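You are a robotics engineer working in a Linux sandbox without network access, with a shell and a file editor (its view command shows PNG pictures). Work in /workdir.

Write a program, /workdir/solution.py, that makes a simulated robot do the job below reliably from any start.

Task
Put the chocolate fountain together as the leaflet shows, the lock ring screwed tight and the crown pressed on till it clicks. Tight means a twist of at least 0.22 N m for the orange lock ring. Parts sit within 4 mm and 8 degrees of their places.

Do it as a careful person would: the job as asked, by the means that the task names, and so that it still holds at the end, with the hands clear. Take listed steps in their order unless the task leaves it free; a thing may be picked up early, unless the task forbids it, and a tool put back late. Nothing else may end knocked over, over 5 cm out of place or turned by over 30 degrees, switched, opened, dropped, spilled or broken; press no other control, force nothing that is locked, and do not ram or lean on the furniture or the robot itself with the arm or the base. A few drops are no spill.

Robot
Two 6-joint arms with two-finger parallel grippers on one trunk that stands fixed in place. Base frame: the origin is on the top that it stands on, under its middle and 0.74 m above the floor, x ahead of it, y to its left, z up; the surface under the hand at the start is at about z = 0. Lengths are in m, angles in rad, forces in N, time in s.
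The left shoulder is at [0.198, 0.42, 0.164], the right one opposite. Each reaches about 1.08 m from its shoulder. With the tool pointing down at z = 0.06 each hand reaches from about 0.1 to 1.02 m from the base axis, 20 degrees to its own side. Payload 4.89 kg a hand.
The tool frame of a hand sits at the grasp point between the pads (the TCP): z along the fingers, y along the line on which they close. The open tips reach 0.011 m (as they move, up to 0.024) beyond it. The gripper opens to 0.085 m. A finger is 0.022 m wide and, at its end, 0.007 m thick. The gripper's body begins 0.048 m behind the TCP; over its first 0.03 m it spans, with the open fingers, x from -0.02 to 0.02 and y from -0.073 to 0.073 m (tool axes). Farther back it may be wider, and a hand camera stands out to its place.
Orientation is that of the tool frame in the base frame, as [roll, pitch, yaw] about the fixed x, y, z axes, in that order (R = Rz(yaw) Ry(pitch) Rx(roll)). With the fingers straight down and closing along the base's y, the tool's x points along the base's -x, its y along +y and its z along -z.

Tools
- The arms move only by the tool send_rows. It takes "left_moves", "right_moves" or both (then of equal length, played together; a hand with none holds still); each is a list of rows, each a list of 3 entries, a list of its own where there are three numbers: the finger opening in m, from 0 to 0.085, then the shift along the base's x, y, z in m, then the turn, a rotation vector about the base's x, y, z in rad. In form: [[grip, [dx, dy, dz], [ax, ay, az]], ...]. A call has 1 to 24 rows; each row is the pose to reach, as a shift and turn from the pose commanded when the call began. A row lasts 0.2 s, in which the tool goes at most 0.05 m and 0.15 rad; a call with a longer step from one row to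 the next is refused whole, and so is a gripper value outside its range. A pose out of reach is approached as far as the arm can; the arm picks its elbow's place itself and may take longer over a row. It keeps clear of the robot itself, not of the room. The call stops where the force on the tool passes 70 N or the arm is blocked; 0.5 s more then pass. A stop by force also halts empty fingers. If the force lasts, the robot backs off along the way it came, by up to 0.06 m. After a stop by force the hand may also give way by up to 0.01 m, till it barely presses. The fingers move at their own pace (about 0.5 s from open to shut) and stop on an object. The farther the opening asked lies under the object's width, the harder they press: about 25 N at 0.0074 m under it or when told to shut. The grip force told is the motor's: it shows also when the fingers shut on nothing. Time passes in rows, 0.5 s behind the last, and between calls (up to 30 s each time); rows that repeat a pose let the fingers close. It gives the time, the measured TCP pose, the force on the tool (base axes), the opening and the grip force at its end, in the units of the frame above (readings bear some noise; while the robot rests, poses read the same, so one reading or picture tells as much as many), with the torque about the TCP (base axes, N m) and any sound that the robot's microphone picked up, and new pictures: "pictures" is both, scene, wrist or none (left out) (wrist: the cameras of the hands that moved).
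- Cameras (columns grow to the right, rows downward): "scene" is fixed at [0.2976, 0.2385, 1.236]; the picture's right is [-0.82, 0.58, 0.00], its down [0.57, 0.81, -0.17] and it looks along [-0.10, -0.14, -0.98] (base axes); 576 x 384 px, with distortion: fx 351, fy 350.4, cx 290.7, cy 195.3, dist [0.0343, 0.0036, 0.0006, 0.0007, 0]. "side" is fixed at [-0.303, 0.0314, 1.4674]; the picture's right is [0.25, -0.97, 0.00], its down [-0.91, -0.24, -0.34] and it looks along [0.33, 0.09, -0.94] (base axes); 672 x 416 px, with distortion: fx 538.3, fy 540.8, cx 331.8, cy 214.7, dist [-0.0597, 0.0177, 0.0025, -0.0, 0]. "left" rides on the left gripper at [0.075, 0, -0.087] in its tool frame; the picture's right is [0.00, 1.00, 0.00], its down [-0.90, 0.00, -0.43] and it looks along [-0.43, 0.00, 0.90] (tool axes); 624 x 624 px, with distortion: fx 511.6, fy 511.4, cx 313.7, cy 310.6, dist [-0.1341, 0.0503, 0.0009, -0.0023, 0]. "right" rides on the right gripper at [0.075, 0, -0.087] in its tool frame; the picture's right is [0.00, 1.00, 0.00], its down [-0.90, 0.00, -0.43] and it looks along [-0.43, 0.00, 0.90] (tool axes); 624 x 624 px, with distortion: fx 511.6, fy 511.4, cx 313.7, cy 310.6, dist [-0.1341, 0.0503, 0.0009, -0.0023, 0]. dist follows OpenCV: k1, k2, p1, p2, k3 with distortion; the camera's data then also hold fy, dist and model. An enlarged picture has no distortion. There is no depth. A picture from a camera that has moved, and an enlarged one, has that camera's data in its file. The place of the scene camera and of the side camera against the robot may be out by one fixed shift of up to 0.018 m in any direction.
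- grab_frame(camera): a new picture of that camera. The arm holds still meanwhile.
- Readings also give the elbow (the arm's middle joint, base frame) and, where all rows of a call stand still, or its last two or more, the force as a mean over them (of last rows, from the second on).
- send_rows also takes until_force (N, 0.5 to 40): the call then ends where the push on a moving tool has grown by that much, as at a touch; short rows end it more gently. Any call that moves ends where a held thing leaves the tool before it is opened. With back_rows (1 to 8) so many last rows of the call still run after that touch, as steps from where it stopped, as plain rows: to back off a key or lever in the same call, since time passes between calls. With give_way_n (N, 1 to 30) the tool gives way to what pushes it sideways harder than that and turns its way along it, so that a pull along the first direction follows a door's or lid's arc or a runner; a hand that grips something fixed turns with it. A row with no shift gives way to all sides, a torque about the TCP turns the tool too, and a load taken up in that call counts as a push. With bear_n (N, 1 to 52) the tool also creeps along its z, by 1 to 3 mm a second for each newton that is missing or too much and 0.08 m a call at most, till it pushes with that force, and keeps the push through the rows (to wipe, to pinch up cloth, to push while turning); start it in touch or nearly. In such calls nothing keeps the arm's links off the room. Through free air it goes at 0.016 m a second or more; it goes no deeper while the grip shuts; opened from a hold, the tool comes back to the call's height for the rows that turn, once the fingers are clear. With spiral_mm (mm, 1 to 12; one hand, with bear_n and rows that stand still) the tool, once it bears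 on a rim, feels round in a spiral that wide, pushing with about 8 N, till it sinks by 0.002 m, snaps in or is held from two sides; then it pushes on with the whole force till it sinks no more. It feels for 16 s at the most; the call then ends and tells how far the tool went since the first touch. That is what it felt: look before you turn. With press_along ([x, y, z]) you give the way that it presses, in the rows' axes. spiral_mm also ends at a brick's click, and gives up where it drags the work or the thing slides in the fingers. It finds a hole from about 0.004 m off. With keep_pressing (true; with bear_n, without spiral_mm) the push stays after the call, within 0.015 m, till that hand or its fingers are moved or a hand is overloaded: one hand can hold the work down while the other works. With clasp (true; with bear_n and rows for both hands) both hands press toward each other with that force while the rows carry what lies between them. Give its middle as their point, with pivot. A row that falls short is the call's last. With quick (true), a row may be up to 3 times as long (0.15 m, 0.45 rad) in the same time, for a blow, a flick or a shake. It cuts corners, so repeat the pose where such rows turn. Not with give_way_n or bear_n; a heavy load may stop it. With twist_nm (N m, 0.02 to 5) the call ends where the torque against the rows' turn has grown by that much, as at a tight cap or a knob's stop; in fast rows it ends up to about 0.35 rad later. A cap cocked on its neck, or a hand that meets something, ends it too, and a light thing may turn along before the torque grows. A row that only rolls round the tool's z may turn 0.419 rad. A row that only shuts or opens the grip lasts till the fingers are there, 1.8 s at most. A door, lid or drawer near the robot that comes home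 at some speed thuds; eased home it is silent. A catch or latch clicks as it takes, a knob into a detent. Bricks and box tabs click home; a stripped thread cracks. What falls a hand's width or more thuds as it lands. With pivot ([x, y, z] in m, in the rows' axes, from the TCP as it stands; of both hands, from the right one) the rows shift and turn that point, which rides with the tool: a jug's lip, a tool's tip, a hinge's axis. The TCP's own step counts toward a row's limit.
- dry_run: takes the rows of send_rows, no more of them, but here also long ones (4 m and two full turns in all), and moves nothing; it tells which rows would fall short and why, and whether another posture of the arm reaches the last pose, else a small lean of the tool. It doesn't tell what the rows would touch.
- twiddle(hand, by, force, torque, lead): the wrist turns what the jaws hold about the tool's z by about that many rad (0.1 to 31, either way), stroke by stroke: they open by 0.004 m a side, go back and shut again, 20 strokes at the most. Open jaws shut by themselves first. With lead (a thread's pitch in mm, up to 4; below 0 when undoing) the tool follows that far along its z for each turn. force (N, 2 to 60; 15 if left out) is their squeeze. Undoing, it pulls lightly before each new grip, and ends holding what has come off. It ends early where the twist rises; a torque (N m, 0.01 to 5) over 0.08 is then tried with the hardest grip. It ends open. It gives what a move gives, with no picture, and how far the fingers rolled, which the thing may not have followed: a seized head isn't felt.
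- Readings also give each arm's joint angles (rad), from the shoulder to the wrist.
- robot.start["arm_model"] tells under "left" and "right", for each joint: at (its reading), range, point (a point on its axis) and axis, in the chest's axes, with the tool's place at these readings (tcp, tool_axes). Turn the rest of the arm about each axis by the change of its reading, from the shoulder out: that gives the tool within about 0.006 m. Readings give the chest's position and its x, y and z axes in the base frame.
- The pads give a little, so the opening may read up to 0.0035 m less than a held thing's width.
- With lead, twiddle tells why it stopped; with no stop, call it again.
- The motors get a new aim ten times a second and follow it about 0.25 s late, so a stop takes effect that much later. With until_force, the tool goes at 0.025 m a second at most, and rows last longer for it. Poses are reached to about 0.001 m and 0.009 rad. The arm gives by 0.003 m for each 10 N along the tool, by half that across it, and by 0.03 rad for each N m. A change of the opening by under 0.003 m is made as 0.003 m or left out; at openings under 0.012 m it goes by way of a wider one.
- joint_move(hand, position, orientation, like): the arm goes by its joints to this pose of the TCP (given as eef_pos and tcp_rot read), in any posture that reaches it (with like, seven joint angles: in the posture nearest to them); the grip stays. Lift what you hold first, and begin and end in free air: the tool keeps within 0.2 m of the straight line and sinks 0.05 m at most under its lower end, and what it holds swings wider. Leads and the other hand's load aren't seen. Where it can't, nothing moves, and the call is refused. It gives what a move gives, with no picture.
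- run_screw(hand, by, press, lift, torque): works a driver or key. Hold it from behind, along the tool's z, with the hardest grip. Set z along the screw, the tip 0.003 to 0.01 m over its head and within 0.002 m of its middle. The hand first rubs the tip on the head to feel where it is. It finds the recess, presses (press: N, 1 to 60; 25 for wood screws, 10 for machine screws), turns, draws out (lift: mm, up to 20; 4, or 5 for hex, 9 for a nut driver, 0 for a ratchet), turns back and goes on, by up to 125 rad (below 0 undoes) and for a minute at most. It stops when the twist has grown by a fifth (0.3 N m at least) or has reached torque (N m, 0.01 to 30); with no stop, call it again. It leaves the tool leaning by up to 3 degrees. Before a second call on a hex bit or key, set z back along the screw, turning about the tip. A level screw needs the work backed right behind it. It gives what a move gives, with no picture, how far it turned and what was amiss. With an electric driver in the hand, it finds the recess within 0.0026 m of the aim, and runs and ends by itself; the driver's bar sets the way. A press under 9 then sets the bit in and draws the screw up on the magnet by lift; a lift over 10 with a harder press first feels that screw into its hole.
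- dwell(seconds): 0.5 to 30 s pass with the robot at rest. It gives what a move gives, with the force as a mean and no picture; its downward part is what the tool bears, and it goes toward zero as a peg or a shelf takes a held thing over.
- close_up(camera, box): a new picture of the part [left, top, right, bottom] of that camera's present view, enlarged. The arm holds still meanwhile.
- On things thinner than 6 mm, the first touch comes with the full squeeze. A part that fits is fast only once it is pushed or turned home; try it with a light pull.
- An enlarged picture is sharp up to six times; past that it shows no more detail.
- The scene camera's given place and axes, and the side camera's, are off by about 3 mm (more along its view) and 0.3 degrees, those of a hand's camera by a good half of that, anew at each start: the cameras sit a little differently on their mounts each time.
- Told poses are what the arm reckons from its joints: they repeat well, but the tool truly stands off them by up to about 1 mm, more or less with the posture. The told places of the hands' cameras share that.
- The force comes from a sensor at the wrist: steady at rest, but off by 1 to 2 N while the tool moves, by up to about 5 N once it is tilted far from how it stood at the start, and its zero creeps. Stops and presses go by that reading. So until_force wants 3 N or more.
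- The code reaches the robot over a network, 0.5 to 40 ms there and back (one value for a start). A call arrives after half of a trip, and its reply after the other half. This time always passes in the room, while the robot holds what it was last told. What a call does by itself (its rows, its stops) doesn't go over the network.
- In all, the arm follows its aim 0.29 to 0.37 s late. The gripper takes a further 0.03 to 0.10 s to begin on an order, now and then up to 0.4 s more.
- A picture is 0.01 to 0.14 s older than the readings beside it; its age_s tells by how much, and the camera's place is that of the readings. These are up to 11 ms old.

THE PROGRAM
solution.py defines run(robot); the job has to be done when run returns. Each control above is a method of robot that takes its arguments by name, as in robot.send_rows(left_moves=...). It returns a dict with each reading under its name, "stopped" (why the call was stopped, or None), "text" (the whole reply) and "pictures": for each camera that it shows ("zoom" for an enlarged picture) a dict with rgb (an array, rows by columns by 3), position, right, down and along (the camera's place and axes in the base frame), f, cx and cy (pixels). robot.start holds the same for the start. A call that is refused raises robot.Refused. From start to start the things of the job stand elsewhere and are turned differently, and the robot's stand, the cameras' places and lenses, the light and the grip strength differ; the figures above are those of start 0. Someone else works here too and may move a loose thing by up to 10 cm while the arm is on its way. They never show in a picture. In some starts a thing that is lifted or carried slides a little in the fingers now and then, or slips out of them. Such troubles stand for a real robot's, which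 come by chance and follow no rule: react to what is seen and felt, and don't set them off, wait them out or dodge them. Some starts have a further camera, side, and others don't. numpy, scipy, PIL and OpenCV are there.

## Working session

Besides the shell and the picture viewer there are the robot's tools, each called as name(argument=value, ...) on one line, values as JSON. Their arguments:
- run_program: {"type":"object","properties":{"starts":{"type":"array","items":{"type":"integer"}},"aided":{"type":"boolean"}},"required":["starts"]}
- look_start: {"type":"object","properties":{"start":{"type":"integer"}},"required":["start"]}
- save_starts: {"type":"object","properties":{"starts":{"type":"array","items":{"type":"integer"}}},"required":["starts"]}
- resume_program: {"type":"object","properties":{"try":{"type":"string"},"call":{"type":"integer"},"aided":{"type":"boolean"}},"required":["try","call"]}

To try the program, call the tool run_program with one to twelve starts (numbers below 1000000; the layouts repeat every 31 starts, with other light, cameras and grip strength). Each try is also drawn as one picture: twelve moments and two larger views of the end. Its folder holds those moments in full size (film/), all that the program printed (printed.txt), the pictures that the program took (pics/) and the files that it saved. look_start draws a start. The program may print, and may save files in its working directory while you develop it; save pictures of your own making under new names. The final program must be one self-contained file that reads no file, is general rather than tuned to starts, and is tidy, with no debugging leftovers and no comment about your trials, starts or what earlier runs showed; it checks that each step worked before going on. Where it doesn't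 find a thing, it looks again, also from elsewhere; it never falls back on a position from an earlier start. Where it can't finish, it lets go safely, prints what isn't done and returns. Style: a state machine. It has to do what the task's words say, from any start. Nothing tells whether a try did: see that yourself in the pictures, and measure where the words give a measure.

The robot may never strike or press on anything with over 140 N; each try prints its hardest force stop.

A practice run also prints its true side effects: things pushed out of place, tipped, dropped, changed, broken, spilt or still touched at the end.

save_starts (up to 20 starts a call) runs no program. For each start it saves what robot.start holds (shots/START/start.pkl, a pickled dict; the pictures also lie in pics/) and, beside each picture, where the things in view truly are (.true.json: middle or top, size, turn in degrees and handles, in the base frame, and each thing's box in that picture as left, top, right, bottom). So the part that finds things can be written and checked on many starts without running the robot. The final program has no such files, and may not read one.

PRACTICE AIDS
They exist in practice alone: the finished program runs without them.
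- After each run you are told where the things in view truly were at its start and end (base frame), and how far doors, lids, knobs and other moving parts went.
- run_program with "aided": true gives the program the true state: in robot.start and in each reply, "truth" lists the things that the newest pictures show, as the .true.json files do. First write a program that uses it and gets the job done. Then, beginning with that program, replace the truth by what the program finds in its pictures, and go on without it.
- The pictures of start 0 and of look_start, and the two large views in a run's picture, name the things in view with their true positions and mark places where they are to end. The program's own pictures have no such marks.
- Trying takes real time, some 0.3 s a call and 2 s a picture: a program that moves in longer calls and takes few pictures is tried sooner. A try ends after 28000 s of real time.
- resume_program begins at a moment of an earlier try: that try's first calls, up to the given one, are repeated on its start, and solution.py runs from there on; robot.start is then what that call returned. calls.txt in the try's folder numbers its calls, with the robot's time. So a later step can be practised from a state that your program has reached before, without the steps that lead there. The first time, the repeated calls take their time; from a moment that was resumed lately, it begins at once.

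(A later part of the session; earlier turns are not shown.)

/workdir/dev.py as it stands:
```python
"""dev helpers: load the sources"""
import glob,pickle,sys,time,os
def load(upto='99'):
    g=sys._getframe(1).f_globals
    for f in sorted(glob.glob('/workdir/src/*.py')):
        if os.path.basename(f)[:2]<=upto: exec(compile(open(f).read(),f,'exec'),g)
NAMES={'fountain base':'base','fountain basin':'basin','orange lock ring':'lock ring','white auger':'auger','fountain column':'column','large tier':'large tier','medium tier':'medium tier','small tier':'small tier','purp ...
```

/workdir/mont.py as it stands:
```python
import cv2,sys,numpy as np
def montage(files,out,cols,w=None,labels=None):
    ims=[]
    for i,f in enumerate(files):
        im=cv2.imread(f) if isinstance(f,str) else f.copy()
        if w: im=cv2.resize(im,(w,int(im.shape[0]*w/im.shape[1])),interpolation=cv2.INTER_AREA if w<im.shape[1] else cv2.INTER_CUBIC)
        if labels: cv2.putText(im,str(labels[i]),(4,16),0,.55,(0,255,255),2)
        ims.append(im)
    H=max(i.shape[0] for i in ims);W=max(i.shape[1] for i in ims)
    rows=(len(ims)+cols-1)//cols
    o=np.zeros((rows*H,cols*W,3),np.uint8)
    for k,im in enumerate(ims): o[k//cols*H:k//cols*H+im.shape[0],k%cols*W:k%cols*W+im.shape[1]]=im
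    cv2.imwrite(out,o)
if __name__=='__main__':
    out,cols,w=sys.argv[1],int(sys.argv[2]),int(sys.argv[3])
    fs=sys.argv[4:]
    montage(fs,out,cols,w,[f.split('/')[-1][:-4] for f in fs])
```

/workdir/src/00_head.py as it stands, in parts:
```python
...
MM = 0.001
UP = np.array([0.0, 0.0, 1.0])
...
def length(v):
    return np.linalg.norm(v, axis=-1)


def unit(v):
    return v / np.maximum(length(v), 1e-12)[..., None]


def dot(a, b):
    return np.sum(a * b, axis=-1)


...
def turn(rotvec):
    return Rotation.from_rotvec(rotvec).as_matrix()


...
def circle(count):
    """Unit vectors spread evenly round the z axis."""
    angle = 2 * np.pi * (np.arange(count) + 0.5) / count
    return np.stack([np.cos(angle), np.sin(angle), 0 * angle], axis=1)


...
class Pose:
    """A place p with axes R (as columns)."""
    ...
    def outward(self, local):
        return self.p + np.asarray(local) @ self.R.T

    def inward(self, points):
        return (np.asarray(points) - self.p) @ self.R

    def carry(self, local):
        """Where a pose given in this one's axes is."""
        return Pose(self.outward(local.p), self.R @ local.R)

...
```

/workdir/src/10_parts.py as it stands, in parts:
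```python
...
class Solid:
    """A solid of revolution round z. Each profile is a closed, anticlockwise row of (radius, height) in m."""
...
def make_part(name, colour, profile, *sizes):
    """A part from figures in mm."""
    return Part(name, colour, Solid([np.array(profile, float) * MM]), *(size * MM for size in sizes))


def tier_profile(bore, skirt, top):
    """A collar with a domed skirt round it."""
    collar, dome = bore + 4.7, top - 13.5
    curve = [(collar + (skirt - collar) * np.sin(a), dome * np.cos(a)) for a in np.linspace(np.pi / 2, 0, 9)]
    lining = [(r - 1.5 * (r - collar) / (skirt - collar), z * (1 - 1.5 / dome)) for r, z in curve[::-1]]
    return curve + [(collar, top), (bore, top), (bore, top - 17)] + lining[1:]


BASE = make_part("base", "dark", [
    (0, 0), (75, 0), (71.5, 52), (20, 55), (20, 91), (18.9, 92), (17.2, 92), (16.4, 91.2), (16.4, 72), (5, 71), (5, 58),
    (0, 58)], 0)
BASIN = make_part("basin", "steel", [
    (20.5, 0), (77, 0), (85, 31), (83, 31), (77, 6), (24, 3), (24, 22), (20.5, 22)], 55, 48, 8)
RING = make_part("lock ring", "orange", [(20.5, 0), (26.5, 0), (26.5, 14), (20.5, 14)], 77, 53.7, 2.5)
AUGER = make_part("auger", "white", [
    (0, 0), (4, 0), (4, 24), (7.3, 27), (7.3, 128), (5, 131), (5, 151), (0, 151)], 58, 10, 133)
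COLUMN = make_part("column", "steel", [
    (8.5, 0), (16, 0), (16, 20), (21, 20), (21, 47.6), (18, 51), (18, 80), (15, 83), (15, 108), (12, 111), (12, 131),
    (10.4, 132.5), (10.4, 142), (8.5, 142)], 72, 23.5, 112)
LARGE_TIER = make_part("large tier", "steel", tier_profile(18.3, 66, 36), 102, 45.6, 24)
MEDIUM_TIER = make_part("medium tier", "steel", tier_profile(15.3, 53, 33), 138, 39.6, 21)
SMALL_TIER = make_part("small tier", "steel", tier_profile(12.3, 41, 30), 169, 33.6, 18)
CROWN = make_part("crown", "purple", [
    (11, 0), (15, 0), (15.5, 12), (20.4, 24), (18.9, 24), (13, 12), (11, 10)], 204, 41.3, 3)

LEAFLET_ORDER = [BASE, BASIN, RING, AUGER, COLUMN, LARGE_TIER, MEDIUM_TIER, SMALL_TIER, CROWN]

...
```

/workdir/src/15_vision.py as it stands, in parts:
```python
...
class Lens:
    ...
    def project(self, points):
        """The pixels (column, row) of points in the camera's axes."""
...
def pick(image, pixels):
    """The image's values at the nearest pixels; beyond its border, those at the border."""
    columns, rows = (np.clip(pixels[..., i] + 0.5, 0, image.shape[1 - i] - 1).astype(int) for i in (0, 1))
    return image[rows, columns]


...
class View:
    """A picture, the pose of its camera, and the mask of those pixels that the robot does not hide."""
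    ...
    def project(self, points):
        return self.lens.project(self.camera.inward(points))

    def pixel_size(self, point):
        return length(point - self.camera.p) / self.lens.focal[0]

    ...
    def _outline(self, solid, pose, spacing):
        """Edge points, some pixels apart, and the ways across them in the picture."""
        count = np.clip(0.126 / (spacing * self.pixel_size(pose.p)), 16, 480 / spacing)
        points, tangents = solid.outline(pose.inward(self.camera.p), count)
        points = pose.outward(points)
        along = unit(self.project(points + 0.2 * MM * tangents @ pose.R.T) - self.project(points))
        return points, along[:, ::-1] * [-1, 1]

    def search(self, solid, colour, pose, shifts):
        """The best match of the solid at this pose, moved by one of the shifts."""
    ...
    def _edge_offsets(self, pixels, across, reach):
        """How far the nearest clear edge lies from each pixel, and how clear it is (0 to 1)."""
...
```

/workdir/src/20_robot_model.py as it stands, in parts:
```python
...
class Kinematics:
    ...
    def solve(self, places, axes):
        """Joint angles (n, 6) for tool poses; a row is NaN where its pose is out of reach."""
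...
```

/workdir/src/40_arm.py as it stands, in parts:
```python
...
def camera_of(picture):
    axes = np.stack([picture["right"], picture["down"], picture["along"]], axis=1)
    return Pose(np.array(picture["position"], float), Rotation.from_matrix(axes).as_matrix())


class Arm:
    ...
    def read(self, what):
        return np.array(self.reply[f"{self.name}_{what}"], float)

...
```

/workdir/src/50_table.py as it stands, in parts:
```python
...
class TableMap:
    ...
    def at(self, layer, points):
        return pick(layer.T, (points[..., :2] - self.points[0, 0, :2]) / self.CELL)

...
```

run_program(starts=[1,7], aided=true)

```text
start 1: the program ran to its end; ended at 255 s after 100 calls; force stops 0; side effects: none; picture: runs/015_start1/film.png
truly, at the start (base frame, m): fountain base middle [0.238, 0.095, 0.046], turned 60.0 degrees; fountain basin middle [0.344, 0.343, 0.016], turned 153.0 degrees; white auger middle [0.479, -0.062, 0.082], turned -86.0 degrees; fountain column middle [0.259, -0.238, 0.071], turned 139.0 degrees; large tier middle [0.213, -0.122, 0.018], turned -91.0 degrees; medium tier middle [0.365, -0.346, 0.017], turned 174.0 degrees; small tier middle [0.062, -0.275, 0.015], turned -16.0 degrees; orange lock ring middle [0.198, 0.55, 0.007], turned 44.0 degrees; purple crown middle [0.078, 0.235, 0.012], turned 20.0 degrees; milk pan middle [0.63, -0.46, 0.049], turned -90.0 degrees; leaflet middle [0.643, 0.143, 0.133], turned -95.0 degrees; drying block middle [0.476, -0.026, 0.015], turned -86.0 degrees
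truly, at the end (base frame, m): fountain base middle [0.238, 0.095, 0.046], turned 60.0 degrees; fountain basin middle [0.344, 0.343, 0.016], turned 153.0 degrees; white auger middle [0.479, -0.062, 0.082], turned -86.0 degrees; fountain column middle [0.259, -0.238, 0.071], turned 139.0 degrees; large tier middle [0.213, -0.122, 0.018], turned -91.0 degrees; medium tier middle [0.365, -0.346, 0.017], turned 174.0 degrees; small tier middle [0.062, -0.275, 0.015], turned -16.0 degrees; orange lock ring middle [0.198, 0.55, 0.007], turned 44.0 degrees; purple crown middle [0.078, 0.235, 0.012], turned 20.0 degrees; drying block middle [0.476, -0.026, 0.015], turned -86.0 degrees
small tier 0.2 0 0.15 the right arm fell short of its aim
small tier 0.18 0 0.65 the right arm fell short of its aim
small tier 0.17 1.5 0.95 the right arm fell short of its aim

start 7: the program crashed; ended at 246 s after 95 calls; force stops 0; side effects: none; picture: runs/015_start7/film.png
truly, at the start (base frame, m): fountain base middle [0.282, -0.031, 0.046], turned -96.0 degrees; fountain basin middle [0.233, 0.219, 0.016], turned -149.0 degrees; white auger middle [0.446, -0.267, 0.082], turned -91.0 degrees; fountain column middle [0.416, 0.068, 0.071], turned -81.0 degrees; large tier middle [0.228, -0.209, 0.018], turned -82.0 degrees; medium tier middle [0.383, -0.429, 0.017], turned -168.0 degrees; small tier middle [0.188, -0.358, 0.015], turned -40.0 degrees; orange lock ring middle [0.243, 0.428, 0.007], turned 78.0 degrees; purple crown middle [0.433, 0.349, 0.012], turned -105.0 degrees; milk pan middle [0.63, -0.56, 0.049], turned -90.0 degrees; leaflet middle [0.616, 0.008, 0.133], turned -89.0 degrees; drying block middle [0.446, -0.231, 0.015], turned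 -91.0 degrees
truly, at the end (base frame, m): fountain base middle [0.282, -0.031, 0.046], turned -96.0 degrees; fountain basin middle [0.233, 0.219, 0.016], turned -149.0 degrees; white auger middle [0.446, -0.267, 0.082], turned -91.0 degrees; fountain column middle [0.416, 0.068, 0.071], turned -81.0 degrees; large tier middle [0.228, -0.209, 0.018], turned -82.0 degrees; medium tier middle [0.383, -0.429, 0.017], turned -168.0 degrees; small tier middle [0.188, -0.358, 0.015], turned -40.0 degrees; orange lock ring middle [0.243, 0.428, 0.007], turned 78.0 degrees; purple crown middle [0.433, 0.349, 0.012], turned -105.0 degrees; drying block middle [0.446, -0.231, 0.015], turned -91.0 degrees; milk pan middle [0.63, -0.56, 0.049], turned -90.0 degrees
Traceback (most recent call last):
  File "solution.py", line 1012, in run
    try: w.travel(arm, [p for p, s in zip(poses, sh) if s > 0.9] or poses[:1])
         ~~~~~~~~^^^^^^^^^^^^^^^^^^^^^^^^^^^^^^^^^^^^^^^^^^^^^^^^^^^^^^^^^^^^^
  File "solution.py", line 910, in travel
    route = planner.route(arm.joints, joints)
  File "solution.py", line 626, in route
    up, down = self._upright_leg(start, height), self._upright_leg(goal, height)
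               ~~~~~~~~~~~~~~~~~^^^^^^^^^^^^^^^
  File "solution.py", line 606, in _upright_leg
    steps = np.linspace(0, rise, int(rise / 0.012) + 2)[1:, None]
                                 ~~~^^^^^^^^^^^^^^
ValueError: cannot convert float NaN to integer
```

```bash
cd /workdir && grep -n "" runs/015_start1/calls.txt | tail -12 | cut -c1-260; cp runs/015_start1/survey.pkl data_close1.pkl; python3 - <<'E'
from dev import *;load('50')
from mont import montage
out,T=pickle.load(open('data_close1.pkl','rb'))
ims=[]
for o in out[:12]:
    im=o['reply']['pictures'][o['arm']]['rgb'][:,:,::-1].copy();cl=np.unpackbits(o['clear']).reshape(624,624)
    cs,_=cv2.findContours(cl,cv2.RETR_LIST,cv2.CHAIN_APPROX_NONE);cv2.drawContours(im,cs,-1,(0,255,255),1);ims.append(im)
montage(ims[:8],'m.png',4,480)
print([o['tag'] for o in out])
E
```

```text
89:89 233.0 s send_rows
90:90 233.9 s send_rows
91:91 237.8 s send_rows
92:92 238.7 s send_rows
93:93 241.1 s send_rows
94:94 241.9 s send_rows
95:95 245.8 s send_rows
96:96 249.5 s send_rows
97:97 250.3 s send_rows
98:98 253.6 s send_rows
99:99 254.5 s send_rows
100:100 255.4 s send_rows
['survey', 'survey', 'survey', 'survey', 'survey', 'base', 'base', 'base', 'base', 'base', 'base', 'base', 'basin', 'basin', 'basin', 'lock ring', 'lock ring', 'lock ring', 'crown', 'crown', 'crown', 'base', 'base', 'base', 'base', 'base', 'base', 'base', 'auger', 'auger', 'auger', 'column', 'column', 'column', 'large tier', 'large tier', 'large tier', 'medium tier', 'medium tier', 'medium tier']
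```

View /workdir/m.png

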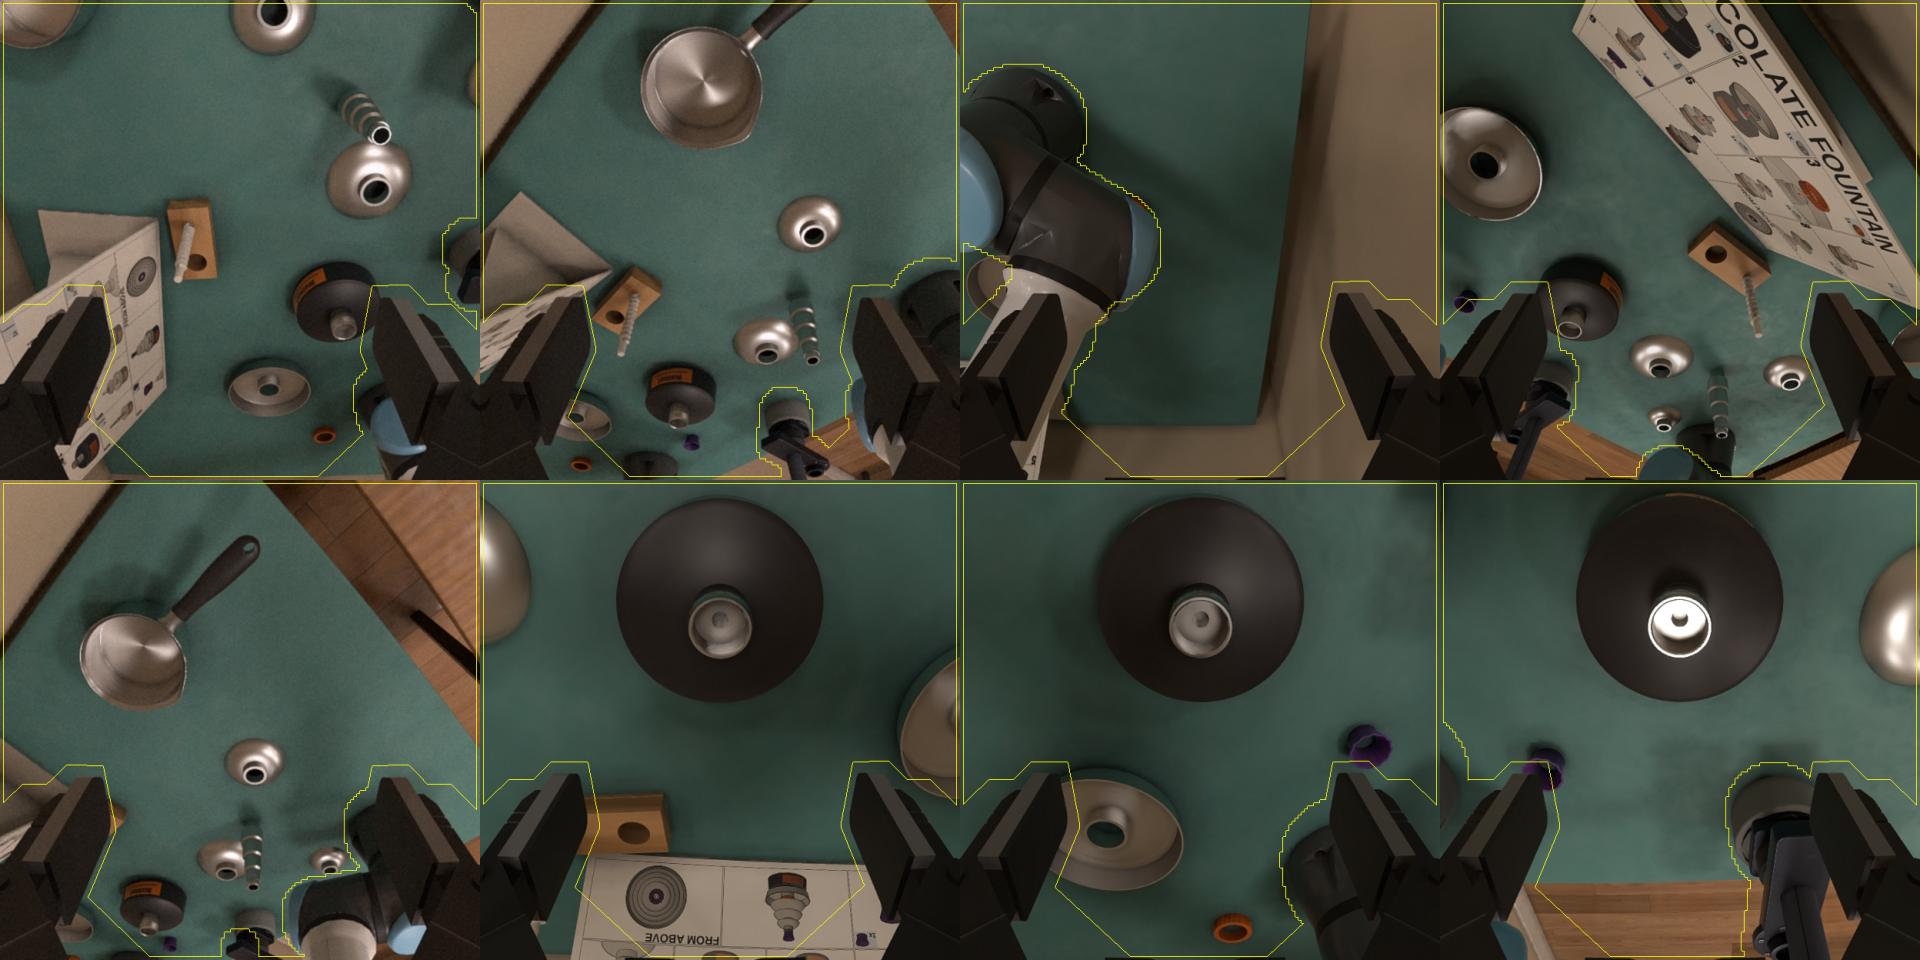

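```bash
cd /workdir && cat > t_bundle.py <<'E'
from dev import *;load('50')
np.set_printoptions(linewidth=200,suppress=True)
SRC=sys.argv[1] if len(sys.argv)>1 else 'cam'
out,T=pickle.load(open('data_close1.pkl','rb'))
P={p.name:p for p in LEAFLET_ORDER};TT={NAMES[k]:v for k,v in T.items() if k in NAMES}
NOM=Pose(np.array([.075,0,-.087]),np.array([[0,1,0],[-np.cos(.445),0,-np.sin(.445)],[-np.sin(.445),0,np.cos(.445)]]).T)
obs=[]
for o in out:
    if o['tag']=='survey':continue
    pic=o['reply']['pictures'][o['arm']];h=o['arm'];r=o['reply']
    cam=camera_of(pic) if SRC=='cam' else Pose(np.array(r[h+'_eef_pos']),Rotation.from_euler('xyz',r[h+'_tcp_rot']).as_matrix()).carry(NOM)
    v=View(Lens(pic),cam,pic['rgb'],np.unpackbits(o['clear']).reshape(624,624)>0)
    t=TT[o['tag']];obs.append(dict(v=v,cam=cam,grp=h,part=P[o['tag']],key=o['tag'],p0=np.array([*t['centre'][:2],t['foot_top_z'][0]]),sig=.35*MM))
T9=pickle.load(open('runs/004_start9/T.pkl','rb'))
for tn,n in NAMES.items():
    k=n.split()[0 if 'tier' in n else -1]
    for tag in('top','obl'):
        f=f'runs/004_start9/{k}_{tag}';p=pickle.load(open(f+'.pkl','rb'));p['rgb']=cv2.imread(f+'.png')[:,:,::-1].copy()
        cl=np.ones((624,624),bool);cl[[0,-1]]=0;cl[:,[0,-1]]=0;t=T9[tn]
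        obs.append(dict(v=View(Lens(p),camera_of(p),p['rgb'],cl),cam=camera_of(p),grp=None,part=P[n],key=None,p0=np.array([*t['centre'][:2],t['foot_top_z'][0]]),sig=1.5*MM))
obs=[o for o in obs if o['part'] is not AUGER]
idx={};sig=[]
def var(k,s):
    idx[k]=np.arange(len(sig),len(sig)+len(s));sig.extend(s)
for h in('left','right'):var(h,[2*MM]*3+[.003]*3)
for n,p in P.items():var('pos'+n,[.4*MM,.4*MM,.1*MM]);var('prof'+n,[float(os.environ.get('PS',.8))*MM]*(2*len(p.solid.corners)))
for i,o in enumerate(obs):
    var(i,[o['sig']]*3)
sig=np.array(sig);x=np.zeros(len(sig));C0={n:p.solid.corners.copy() for n,p in P.items()}
for i,o in enumerate(obs):
    g=np.arange(-5,5.1,.5)*MM;m=o['v'].search(o['part'].solid,o['part'].colour,Pose(o['p0']),np.array([[a,b,0] for a in g for b in g]));x[idx[i]]=m.pose.p-o['p0']
for it,reach in enumerate([5,5,4,3,3,3,2,2,2,2]):
    H=np.diag(1/sig**2);b=-x/sig**2;S={n:Solid([np.maximum(C0[n]+x[idx['prof'+n]].reshape(-1,2),[0,-1])]) for n in P};sup={n:np.zeros(len(C0[n])) for n in P}
    for i,o in enumerate(obs):
        v=o['v'];n=o['part'].name;s=S[n];c=x[idx[o['grp']]] if o['grp'] else np.zeros(6)
        v.camera=o['cam'].carry(Pose(c[:3],turn(c[3:])))
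        pose=Pose(o['p0']+x[idx[i]]+(x[idx['pos'+n]] if o['key'] else 0));o['pose']=pose;o['s']=s
        pts,ac=v._outline(s,pose,4);px=v.project(pts);sh=pick(v.clear,px);off,st=v._edge_offsets(px,ac,reach)
        w=.1*sh*st/(1+(off/(.3*reach))**2)
        G=np.stack([dot(v.project(pts+1e-5*e)-px,ac)/1e-5 for e in np.eye(3)],1);J=np.zeros((len(pts),len(x)))
        J[:,idx[i]]=G
        if o['key']:
            J[:,idx['pos'+n]]=G;Gc=G@v.camera.R;J[:,idx[o['grp']][:3]]=-Gc;J[:,idx[o['grp']][3:]]=-np.cross(v.camera.inward(pts),Gc)
        loc=pose.inward(pts);rz=np.stack([length(loc[:,:2]),loc[:,2]],1);gr=dot(G,unit(loc*[1,1,0]));gz=G[:,2]
        sh_=np.clip(dot(rz[:,None]-s.corners,s.runs)/(dot(s.runs,s.runs)+1e-14),0,1);d=length(rz[:,None]-s.corners-sh_[...,None]*s.runs);k=d.argmin(1);a=sh_[np.arange(len(k)),k];R=np.arange(len(k));I=idx['prof'+n]
        for kk,ww in((k,1-a),((k+1)%len(s.corners),a)):
            J[R,I[2*kk]]+=ww*gr;J[R,I[2*kk+1]]+=ww*gz;np.add.at(sup[n],kk,ww*w*10)
        H+=J.T@(w[:,None]*J);b+=J.T@(w*off);o['q']=(st*(abs(off)<1)*sh).sum()/max(sh.sum(),1)
    x+=np.linalg.solve(H,b)
for h in('left','right'):print(h,(x[idx[h]]*1e3).round(2))
res=np.array([x[idx[i]] for i,o in enumerate(obs) if o['key']])*1e3;print('per-view rms',res.std(0).round(2))
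if os.environ.get('V'):
  for i,o in enumerate(obs):print(o['part'].name,o['grp'],(x[idx[i]]*1e3).round(2),'%.2f'%o['q'])
sd=np.sqrt(np.diag(np.linalg.inv(H)))
for n in P:
    if n=='auger':continue
    print(n,(x[idx['pos'+n]]*1e3).round(1),' '.join('(%.1f,%.1f)%s'%(*(c*1e3),'' if u>30 else '?') for c,u in zip(S[n].corners,sup[n])))
from t_prof import draw
from mont import montage
ims=[]
for o in obs:
    if o['part'].name in sys.argv[2:] and o['key']:
        im=np.clip((np.exp(o['v'].light)-20)[:,:,::-1]*1.4,0,255).astype(np.uint8).copy();c=o['v'].project(o['pose'].outward(o['s'].height/2*UP)).astype(int);hw=int(1.25*np.hypot(o['s'].radius,o['s'].height/2)/o['v'].pixel_size(o['pose'].outward(o['s'].height/2*UP)))
        sc=240/hw;M=np.array([[sc,0,240-c[0]*sc],[0,sc,240-c[1]*sc]]);im=cv2.warpAffine(im,M,(480,480),flags=cv2.INTER_CUBIC)
        for u in o['v'].project(o['v']._outline(o['s'],o['pose'],5)[0])@M[:,:2].T+M[:,2]:cv2.circle(im,tuple((u*16).round().astype(int)),8,(0,255,0),-1,cv2.LINE_AA,4)
        ims.append(im)
if ims:montage(ims[:12],'m.png',4)
E
V=1 python3 t_bundle.py cam | cut -c1-420; python3 t_bundle.py tcp "large tier" "medium tier" crown basin| head -3
```

```text
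left [ 1.09 -0.35 -0.06 -1.88 -1.01  0.97]
right [-0.21 -0.03 -1.24 -1.86 -1.76 -2.64]
per-view rms [0.21 0.22 0.14]
base left [-0.08 -0.24  0.03] 0.89
base left [ 0.04 -0.42  0.03] 0.84
base left [ 0.28  0.05 -0.03] 0.89
base left [-0.02 -0.05  0.05] 0.89
base left [0.11 0.21 0.02] 0.92
base left [ 0.46 -0.31  0.23] 0.77
base left [-0.07 -0.36  0.12] 0.88
basin left [-0.48  0.03 -0.07] 0.82
basin left [-0.1   0.21  0.2 ] 0.91
basin left [-0.11  0.5   0.2 ] 0.88
lock ring left [-0.55  0.04 -0.03] 0.87
lock ring left [-0.12  0.05 -0.09] 0.95
lock ring left [-0.2   0.34  0.49] 0.91
crown left [-0.25  0.37 -0.07] 0.58
crown left [-0.02  0.04  0.  ] 0.51
crown left [-0.12  0.15  0.28] 0.56
base right [-0.15  0.11 -0.04] 0.87
base right [0.14 0.46 0.08] 0.86
base right [-0.27  0.54  0.05] 0.85
base right [-0.39  0.3  -0.12] 0.82
base right [-0.02  0.25 -0.02] 0.91
base right [-0.03  0.14  0.04] 0.78
base right [-0.47  0.4  -0.32] 0.90
column right [ 0.06  0.11 -0.04] 0.86
column right [-0.03  0.18  0.04] 0.86
column right [-0.07  0.15  0.13] 0.95
large tier right [-0.02  0.24 -0.13] 0.75
large tier right [0.03 0.16 0.09] 0.65
large tier right [-0.27  0.09 -0.1 ] 0.65
medium tier right [0.15 0.12 0.02] 0.88
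medium tier right [-0.18  0.1  -0.01] 0.80
medium tier right [-0.11  0.08  0.16] 0.78
base None [ 0.95 -0.63 -0.82] 0.95
base None [ 0.63 -0.03 -0.51] 0.67
basin None [ 0.75 -0.93  0.45] 0.93
basin None [ 0.38 -1.07  0.62] 0.86
lock ring None [ 1.13 -0.46  0.72] 0.74
lock ring None [ 0.66 -1.2   1.04] 0.93
column None [ 0.96 -0.42  0.53] 0.80
column None [ 0.54 -1.52  1.27] 0.88
large tier None [ 0.66 -0.24  0.47] 0.95
large tier None [-0.   -0.08 -0.69] 0.62
medium tier None [ 0.56 -0.65 -0.98] 0.96
medium tier None [-0.67 -0.16 -0.59] 0.75
small tier None [ 0.3  -0.87 -0.24] 0.94
small tier None [-0.14 -0.79 -0.6 ] 0.77
crown None [ 1.48 -0.13  0.16] 0.47
crown None [ 1.27 -1.12  1.1 ] 0.39
base [-0.6  1.4  0. ] (0.0,0.0)? (74.7,0.4) (71.8,50.1) (20.0,55.4) (19.0,91.0) (18.9,92.2) (17.3,92.1) (17.1,91.1) (16.4,72.3) (5.4,72.0) (5.6,57.9) (0.0,58.0)?
basin [-0.9  1.   0. ] (21.7,0.1) (75.9,0.5)? (84.9,31.5) (82.8,31.4) (76.6,6.5) (24.1,2.2) (24.0,22.4) (20.4,22.4)
lock ring [-1.1  0.6  0. ] (20.2,1.2) (26.6,0.5) (26.4,14.3) (20.4,14.3)
column [-0.1  0.6  0. ] (8.6,0.0) (15.6,0.5) (16.0,20.0)? (20.7,20.3) (21.0,47.9) (17.9,50.9) (18.0,79.9) (14.9,82.9) (15.0,107.9) (11.9,110.9) (12.0,131.9) (10.8,132.3) (9.9,142.0) (8.4,142.0)
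large tier [-0.3  0.6 -0. ] (65.7,0.0) (64.9,4.3) (63.9,8.7) (58.6,12.3)? (53.4,15.9)? (46.9,18.7)? (39.5,20.8)? (31.4,22.1)? (22.9,22.2) (22.9,35.6) (18.2,36.3) (19.2,18.7) (31.1,20.6)? (38.9,19.4)? (46.1,17.5)? (52.3,14.8)? (57.5,11.7)? (61.3,8.0)? (63.7,4.1)? (64.5,0.0)?
medium tier [-0.2  0.4  0. ] (52.9,0.3) (51.9,3.6) (50.5,7.5)? (47.4,10.8)? (43.4,13.9)? (38.3,16.2)? (32.6,18.0)? (26.4,19.1)? (20.0,19.3) (20.0,32.7) (15.3,33.3) (15.4,16.5) (26.1,17.7)? (32.1,16.6)? (37.5,15.0)? (42.3,12.7)? (46.2,10.0)? (49.1,6.9)? (50.9,3.5)? (51.5,0.0)?
small tier [0. 0. 0.] (40.8,0.1) (40.2,3.1)? (39.1,6.3)? (37.0,9.2)? (34.0,11.7)? (30.3,13.7)? (26.2,15.2)? (21.7,16.2)? (16.9,16.2) (16.9,29.4) (12.3,30.2) (12.4,13.5) (21.4,14.7)? (25.6,13.9)? (29.5,12.5)? (32.9,10.6)? (35.7,8.3)? (37.8,5.7)? (39.1,2.9)? (39.5,0.0)?
crown [-0.5  0.7  0. ] (11.1,0.5) (15.4,0.2) (15.2,12.1)? (20.5,24.2) (18.5,24.3) (12.9,11.9) (10.8,10.2)
left [ 0.93  0.94 -1.39 -0.48 -0.42  1.49]
right [-0.03 -0.18 -1.13 -1.25 -1.42 -2.43]
per-view rms [0.13 0.1  0.06]
```

View /workdir/m.png

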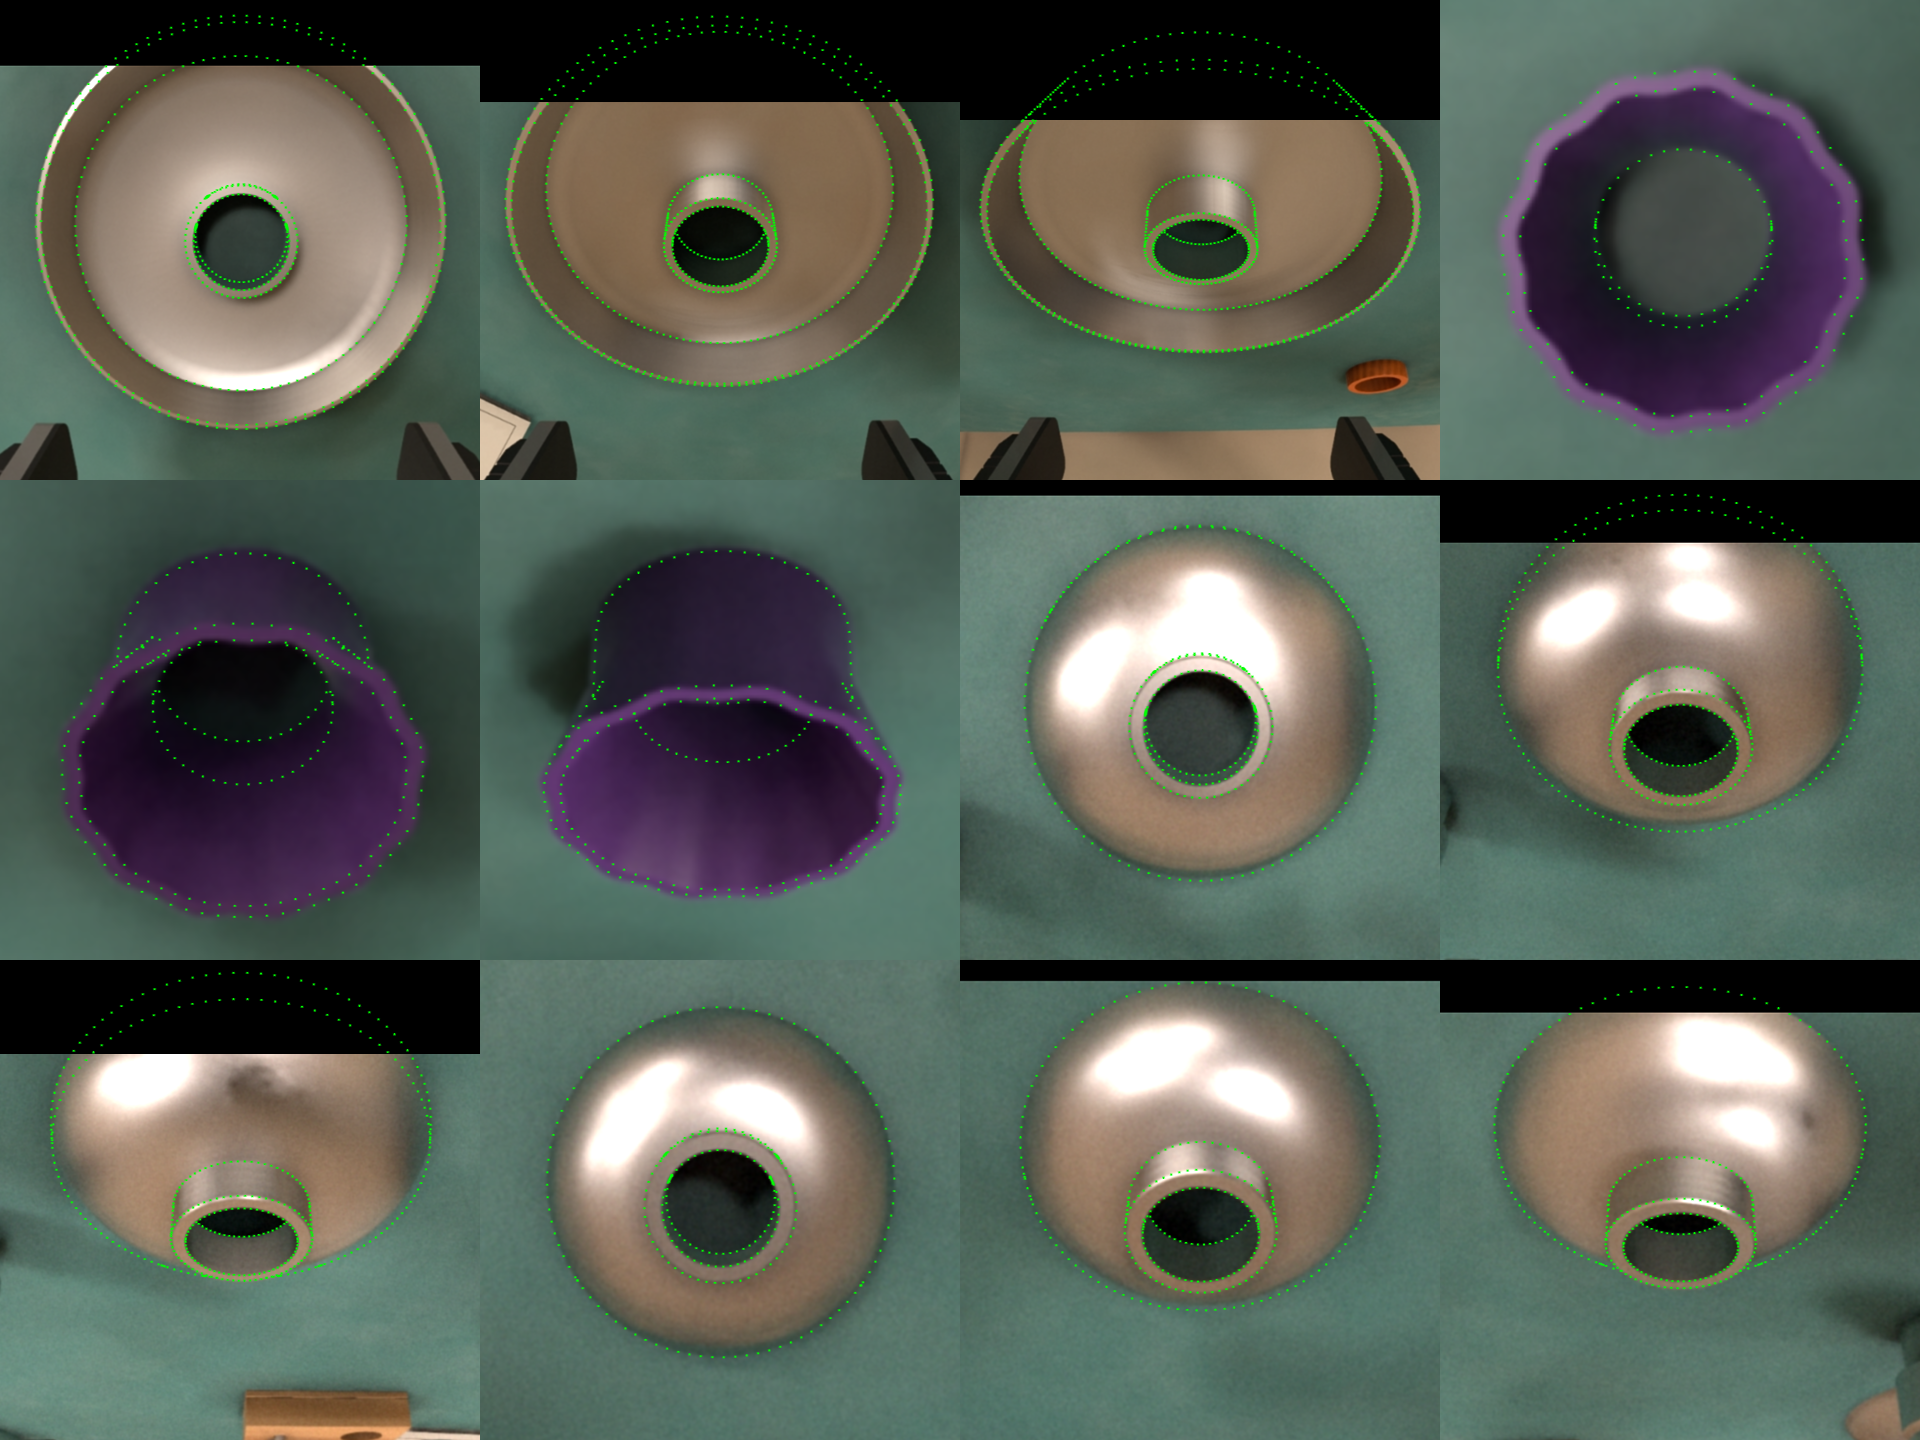

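```bash
cd /workdir && python3 - <<'E'
s=open('src/10_parts.py').read()
a=s.index('def tier_profile');b=s.index('LEAFLET_ORDER =')
s=s[:a]+'''def tier_profile(bore, skirt, top):
    """A collar with a domed skirt round it."""
    collar, dome = bore + 4.7, top - 14
    curve = [(collar + (skirt - collar) * share, dome * (1 - share ** 2.0)) for share in np.linspace(1, 0, 9)]
    lining = [(r - 1.5, z - 1.5) for r, z in curve[-2:0:-1]] + [(skirt - 2, 0)]
    return curve + [(collar, top - 0.6), (collar - 0.6, top), (bore, top), (bore, top - 16.5)] + lining


BASE = make_part("base", "dark", [
    (0, 0), (74.8, 0), (71.8, 49.8), (20, 55), (20, 90.8), (18.9, 92), (17.3, 92), (16.4, 91), (16.4, 72), (5.4, 72),
    (5.4, 58), (0, 58)], 0)
BASIN = make_part("basin", "steel", [
    (21, 0), (76, 0), (85, 31.1), (82.8, 31.1), (76.6, 6.2), (24, 2), (24, 22), (20.4, 22)], 55, 48, 8)
RING = make_part("lock ring", "orange", [(20.4, 0), (26.5, 0), (26.5, 14), (20.4, 14)], 77, 53.7, 2.5)
AUGER = make_part("auger", "white", [
    (0, 0), (4, 0), (4, 24), (7.3, 26), (7.3, 129), (5, 131), (5, 151), (0, 151)], 58, 10, 133)
COLUMN = make_part("column", "steel", [
    (8.5, 0), (15.8, 0), (16, 20), (21, 20), (21, 48), (18, 51), (18, 80), (15, 83), (15, 108), (12, 111), (12, 132),
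    (10.8, 132.3), (10, 142), (8.5, 142)], 72, 23.5, 112)
LARGE_TIER = make_part("large tier", "steel", tier_profile(18.3, 66, 36), 102, 45.6, 24)
MEDIUM_TIER = make_part("medium tier", "steel", tier_profile(15.3, 53, 33), 138, 39.6, 21)
SMALL_TIER = make_part("small tier", "steel", tier_profile(12.3, 41, 30), 169, 33.6, 18)
CROWN = make_part("crown", "purple", [
    (11, 0), (15.5, 0), (15.4, 11), (20.4, 24), (18.4, 24), (12.6, 12), (10.9, 8)], 204, 41.3, 3)

'''+s[b:]
open('src/10_parts.py','w').write(s)
E
for e in 2.0 2.4 2.8; do sed -i -E "s/share \*\* [0-9.]+\)/share ** $e)/" src/10_parts.py; echo exp $e; PS=0.05 V=1 python3 t_bundle.py tcp | grep -E "tier (right|None)|rms" | awk '{printf "%s ", $NF}'; echo; done;  sed -i -E "s/share \*\* [0-9.]+\)/share ** 2.4)/" src/10_parts.py; python3 t_bundle.py tcp | tail -8 | cut -c1-330; python3 t_prof.py large medium small
```

```text
exp 2.0
0.06] 0.93 0.82 0.82 0.86 0.88 0.84 0.91 0.79 0.97 0.79 0.94 0.82 
exp 2.4
0.06] 0.93 0.81 0.84 0.86 0.86 0.85 0.90 0.76 0.97 0.81 0.94 0.82 
exp 2.8
0.06] 0.93 0.81 0.90 0.86 0.86 0.89 0.90 0.86 0.97 0.84 0.95 0.82 
base [-0.1  0.5 -0. ] (0.0,0.0)? (74.7,0.3) (71.8,49.6) (20.0,55.1) (19.0,90.8) (18.9,91.9) (17.3,91.8) (17.1,90.9) (16.4,72.0) (5.3,71.9) (5.6,58.0) (0.0,58.0)?
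basin [-0.4  0.4 -0. ] (21.7,-0.2) (75.7,0.2)? (84.9,31.1) (82.7,31.1) (76.6,6.1) (24.0,1.7) (24.0,22.1) (20.4,22.1)
lock ring [-0.5 -0.   0. ] (20.1,0.9) (26.6,0.1) (26.4,14.0) (20.4,14.0)
column [ 0.2 -0.1 -0. ] (8.6,0.0) (15.5,0.4) (16.0,20.0)? (20.7,20.2) (21.0,47.9) (17.9,50.9) (18.0,79.9) (14.9,82.9) (15.0,107.9) (11.9,110.9) (12.0,131.9) (10.9,132.3) (9.8,141.9) (8.4,142.0)
large tier [ 0.2 -0.   0. ] (65.8,0.1) (61.2,6.5) (55.7,11.7) (49.9,14.9)? (44.5,17.8)? (39.1,19.9)? (33.8,21.2)? (28.4,21.9)? (23.0,22.1) (22.4,35.4) (22.3,36.1) (18.3,36.1) (19.2,18.5) (26.9,20.4)? (32.2,19.7)? (37.6,18.4)? (43.0,16.3)? (48.4,13.4)? (53.8,9.5)? (59.1,4.5)? (64.0,0.0)?
medium tier [ 0.3 -0.3  0. ] (52.9,-0.1) (49.3,5.7) (44.8,9.5)? (41.0,13.4)? (36.5,15.4)? (32.4,17.2)? (28.2,18.3)? (24.1,18.9)? (20.0,18.9) (20.0,32.2) (19.4,32.9) (15.3,32.9) (15.4,16.1) (22.6,17.4)? (26.8,16.8)? (30.9,15.7)? (35.0,13.9)? (39.1,11.4)? (43.3,8.0)? (47.4,3.7)? (51.0,0.0)?
small tier [0. 0. 0.] (40.8,-0.0) (38.4,4.7) (35.0,8.0)? (32.0,10.8)? (29.0,13.0)? (26.0,14.5)? (23.0,15.4)? (20.0,15.9)? (16.9,15.9) (16.9,29.2) (16.4,30.0) (12.3,30.0) (12.3,13.4) (18.5,14.4)? (21.5,13.9)? (24.5,13.0)? (27.5,11.5)? (30.5,9.3)? (33.5,6.5)? (36.5,2.9)? (39.0,0.0)?
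crown [ 0.1  0.1 -0. ] (11.1,0.3) (16.0,-0.0) (15.5,11.0)? (20.4,23.8) (18.3,24.0) (12.1,12.2)? (10.8,8.1)
large top search 0.97 0.75 fit 0.90 0.76 [ 0.62 -0.22 -1.29] 0.19 0.12 0.04 s
large obl search 0.84 0.97 fit 0.77 0.97 [ 0.15  0.55 -0.94] 0.24 0.10 0.04 s
medium top search 0.96 0.85 fit 0.97 0.85 [ 0.54 -0.63 -1.07] 0.19 0.10 0.03 s
medium obl search 0.82 0.89 fit 0.82 0.89 [-0.78  0.12 -0.53] 0.24 0.08 0.03 s
small top search 0.96 0.80 fit 0.93 0.81 [ 0.28 -0.85 -1.51] 0.20 0.06 0.02 s
small obl search 0.86 0.82 fit 0.81 0.84 [-0.27 -0.23 -1.3 ] 0.19 0.07 0.02 s
```

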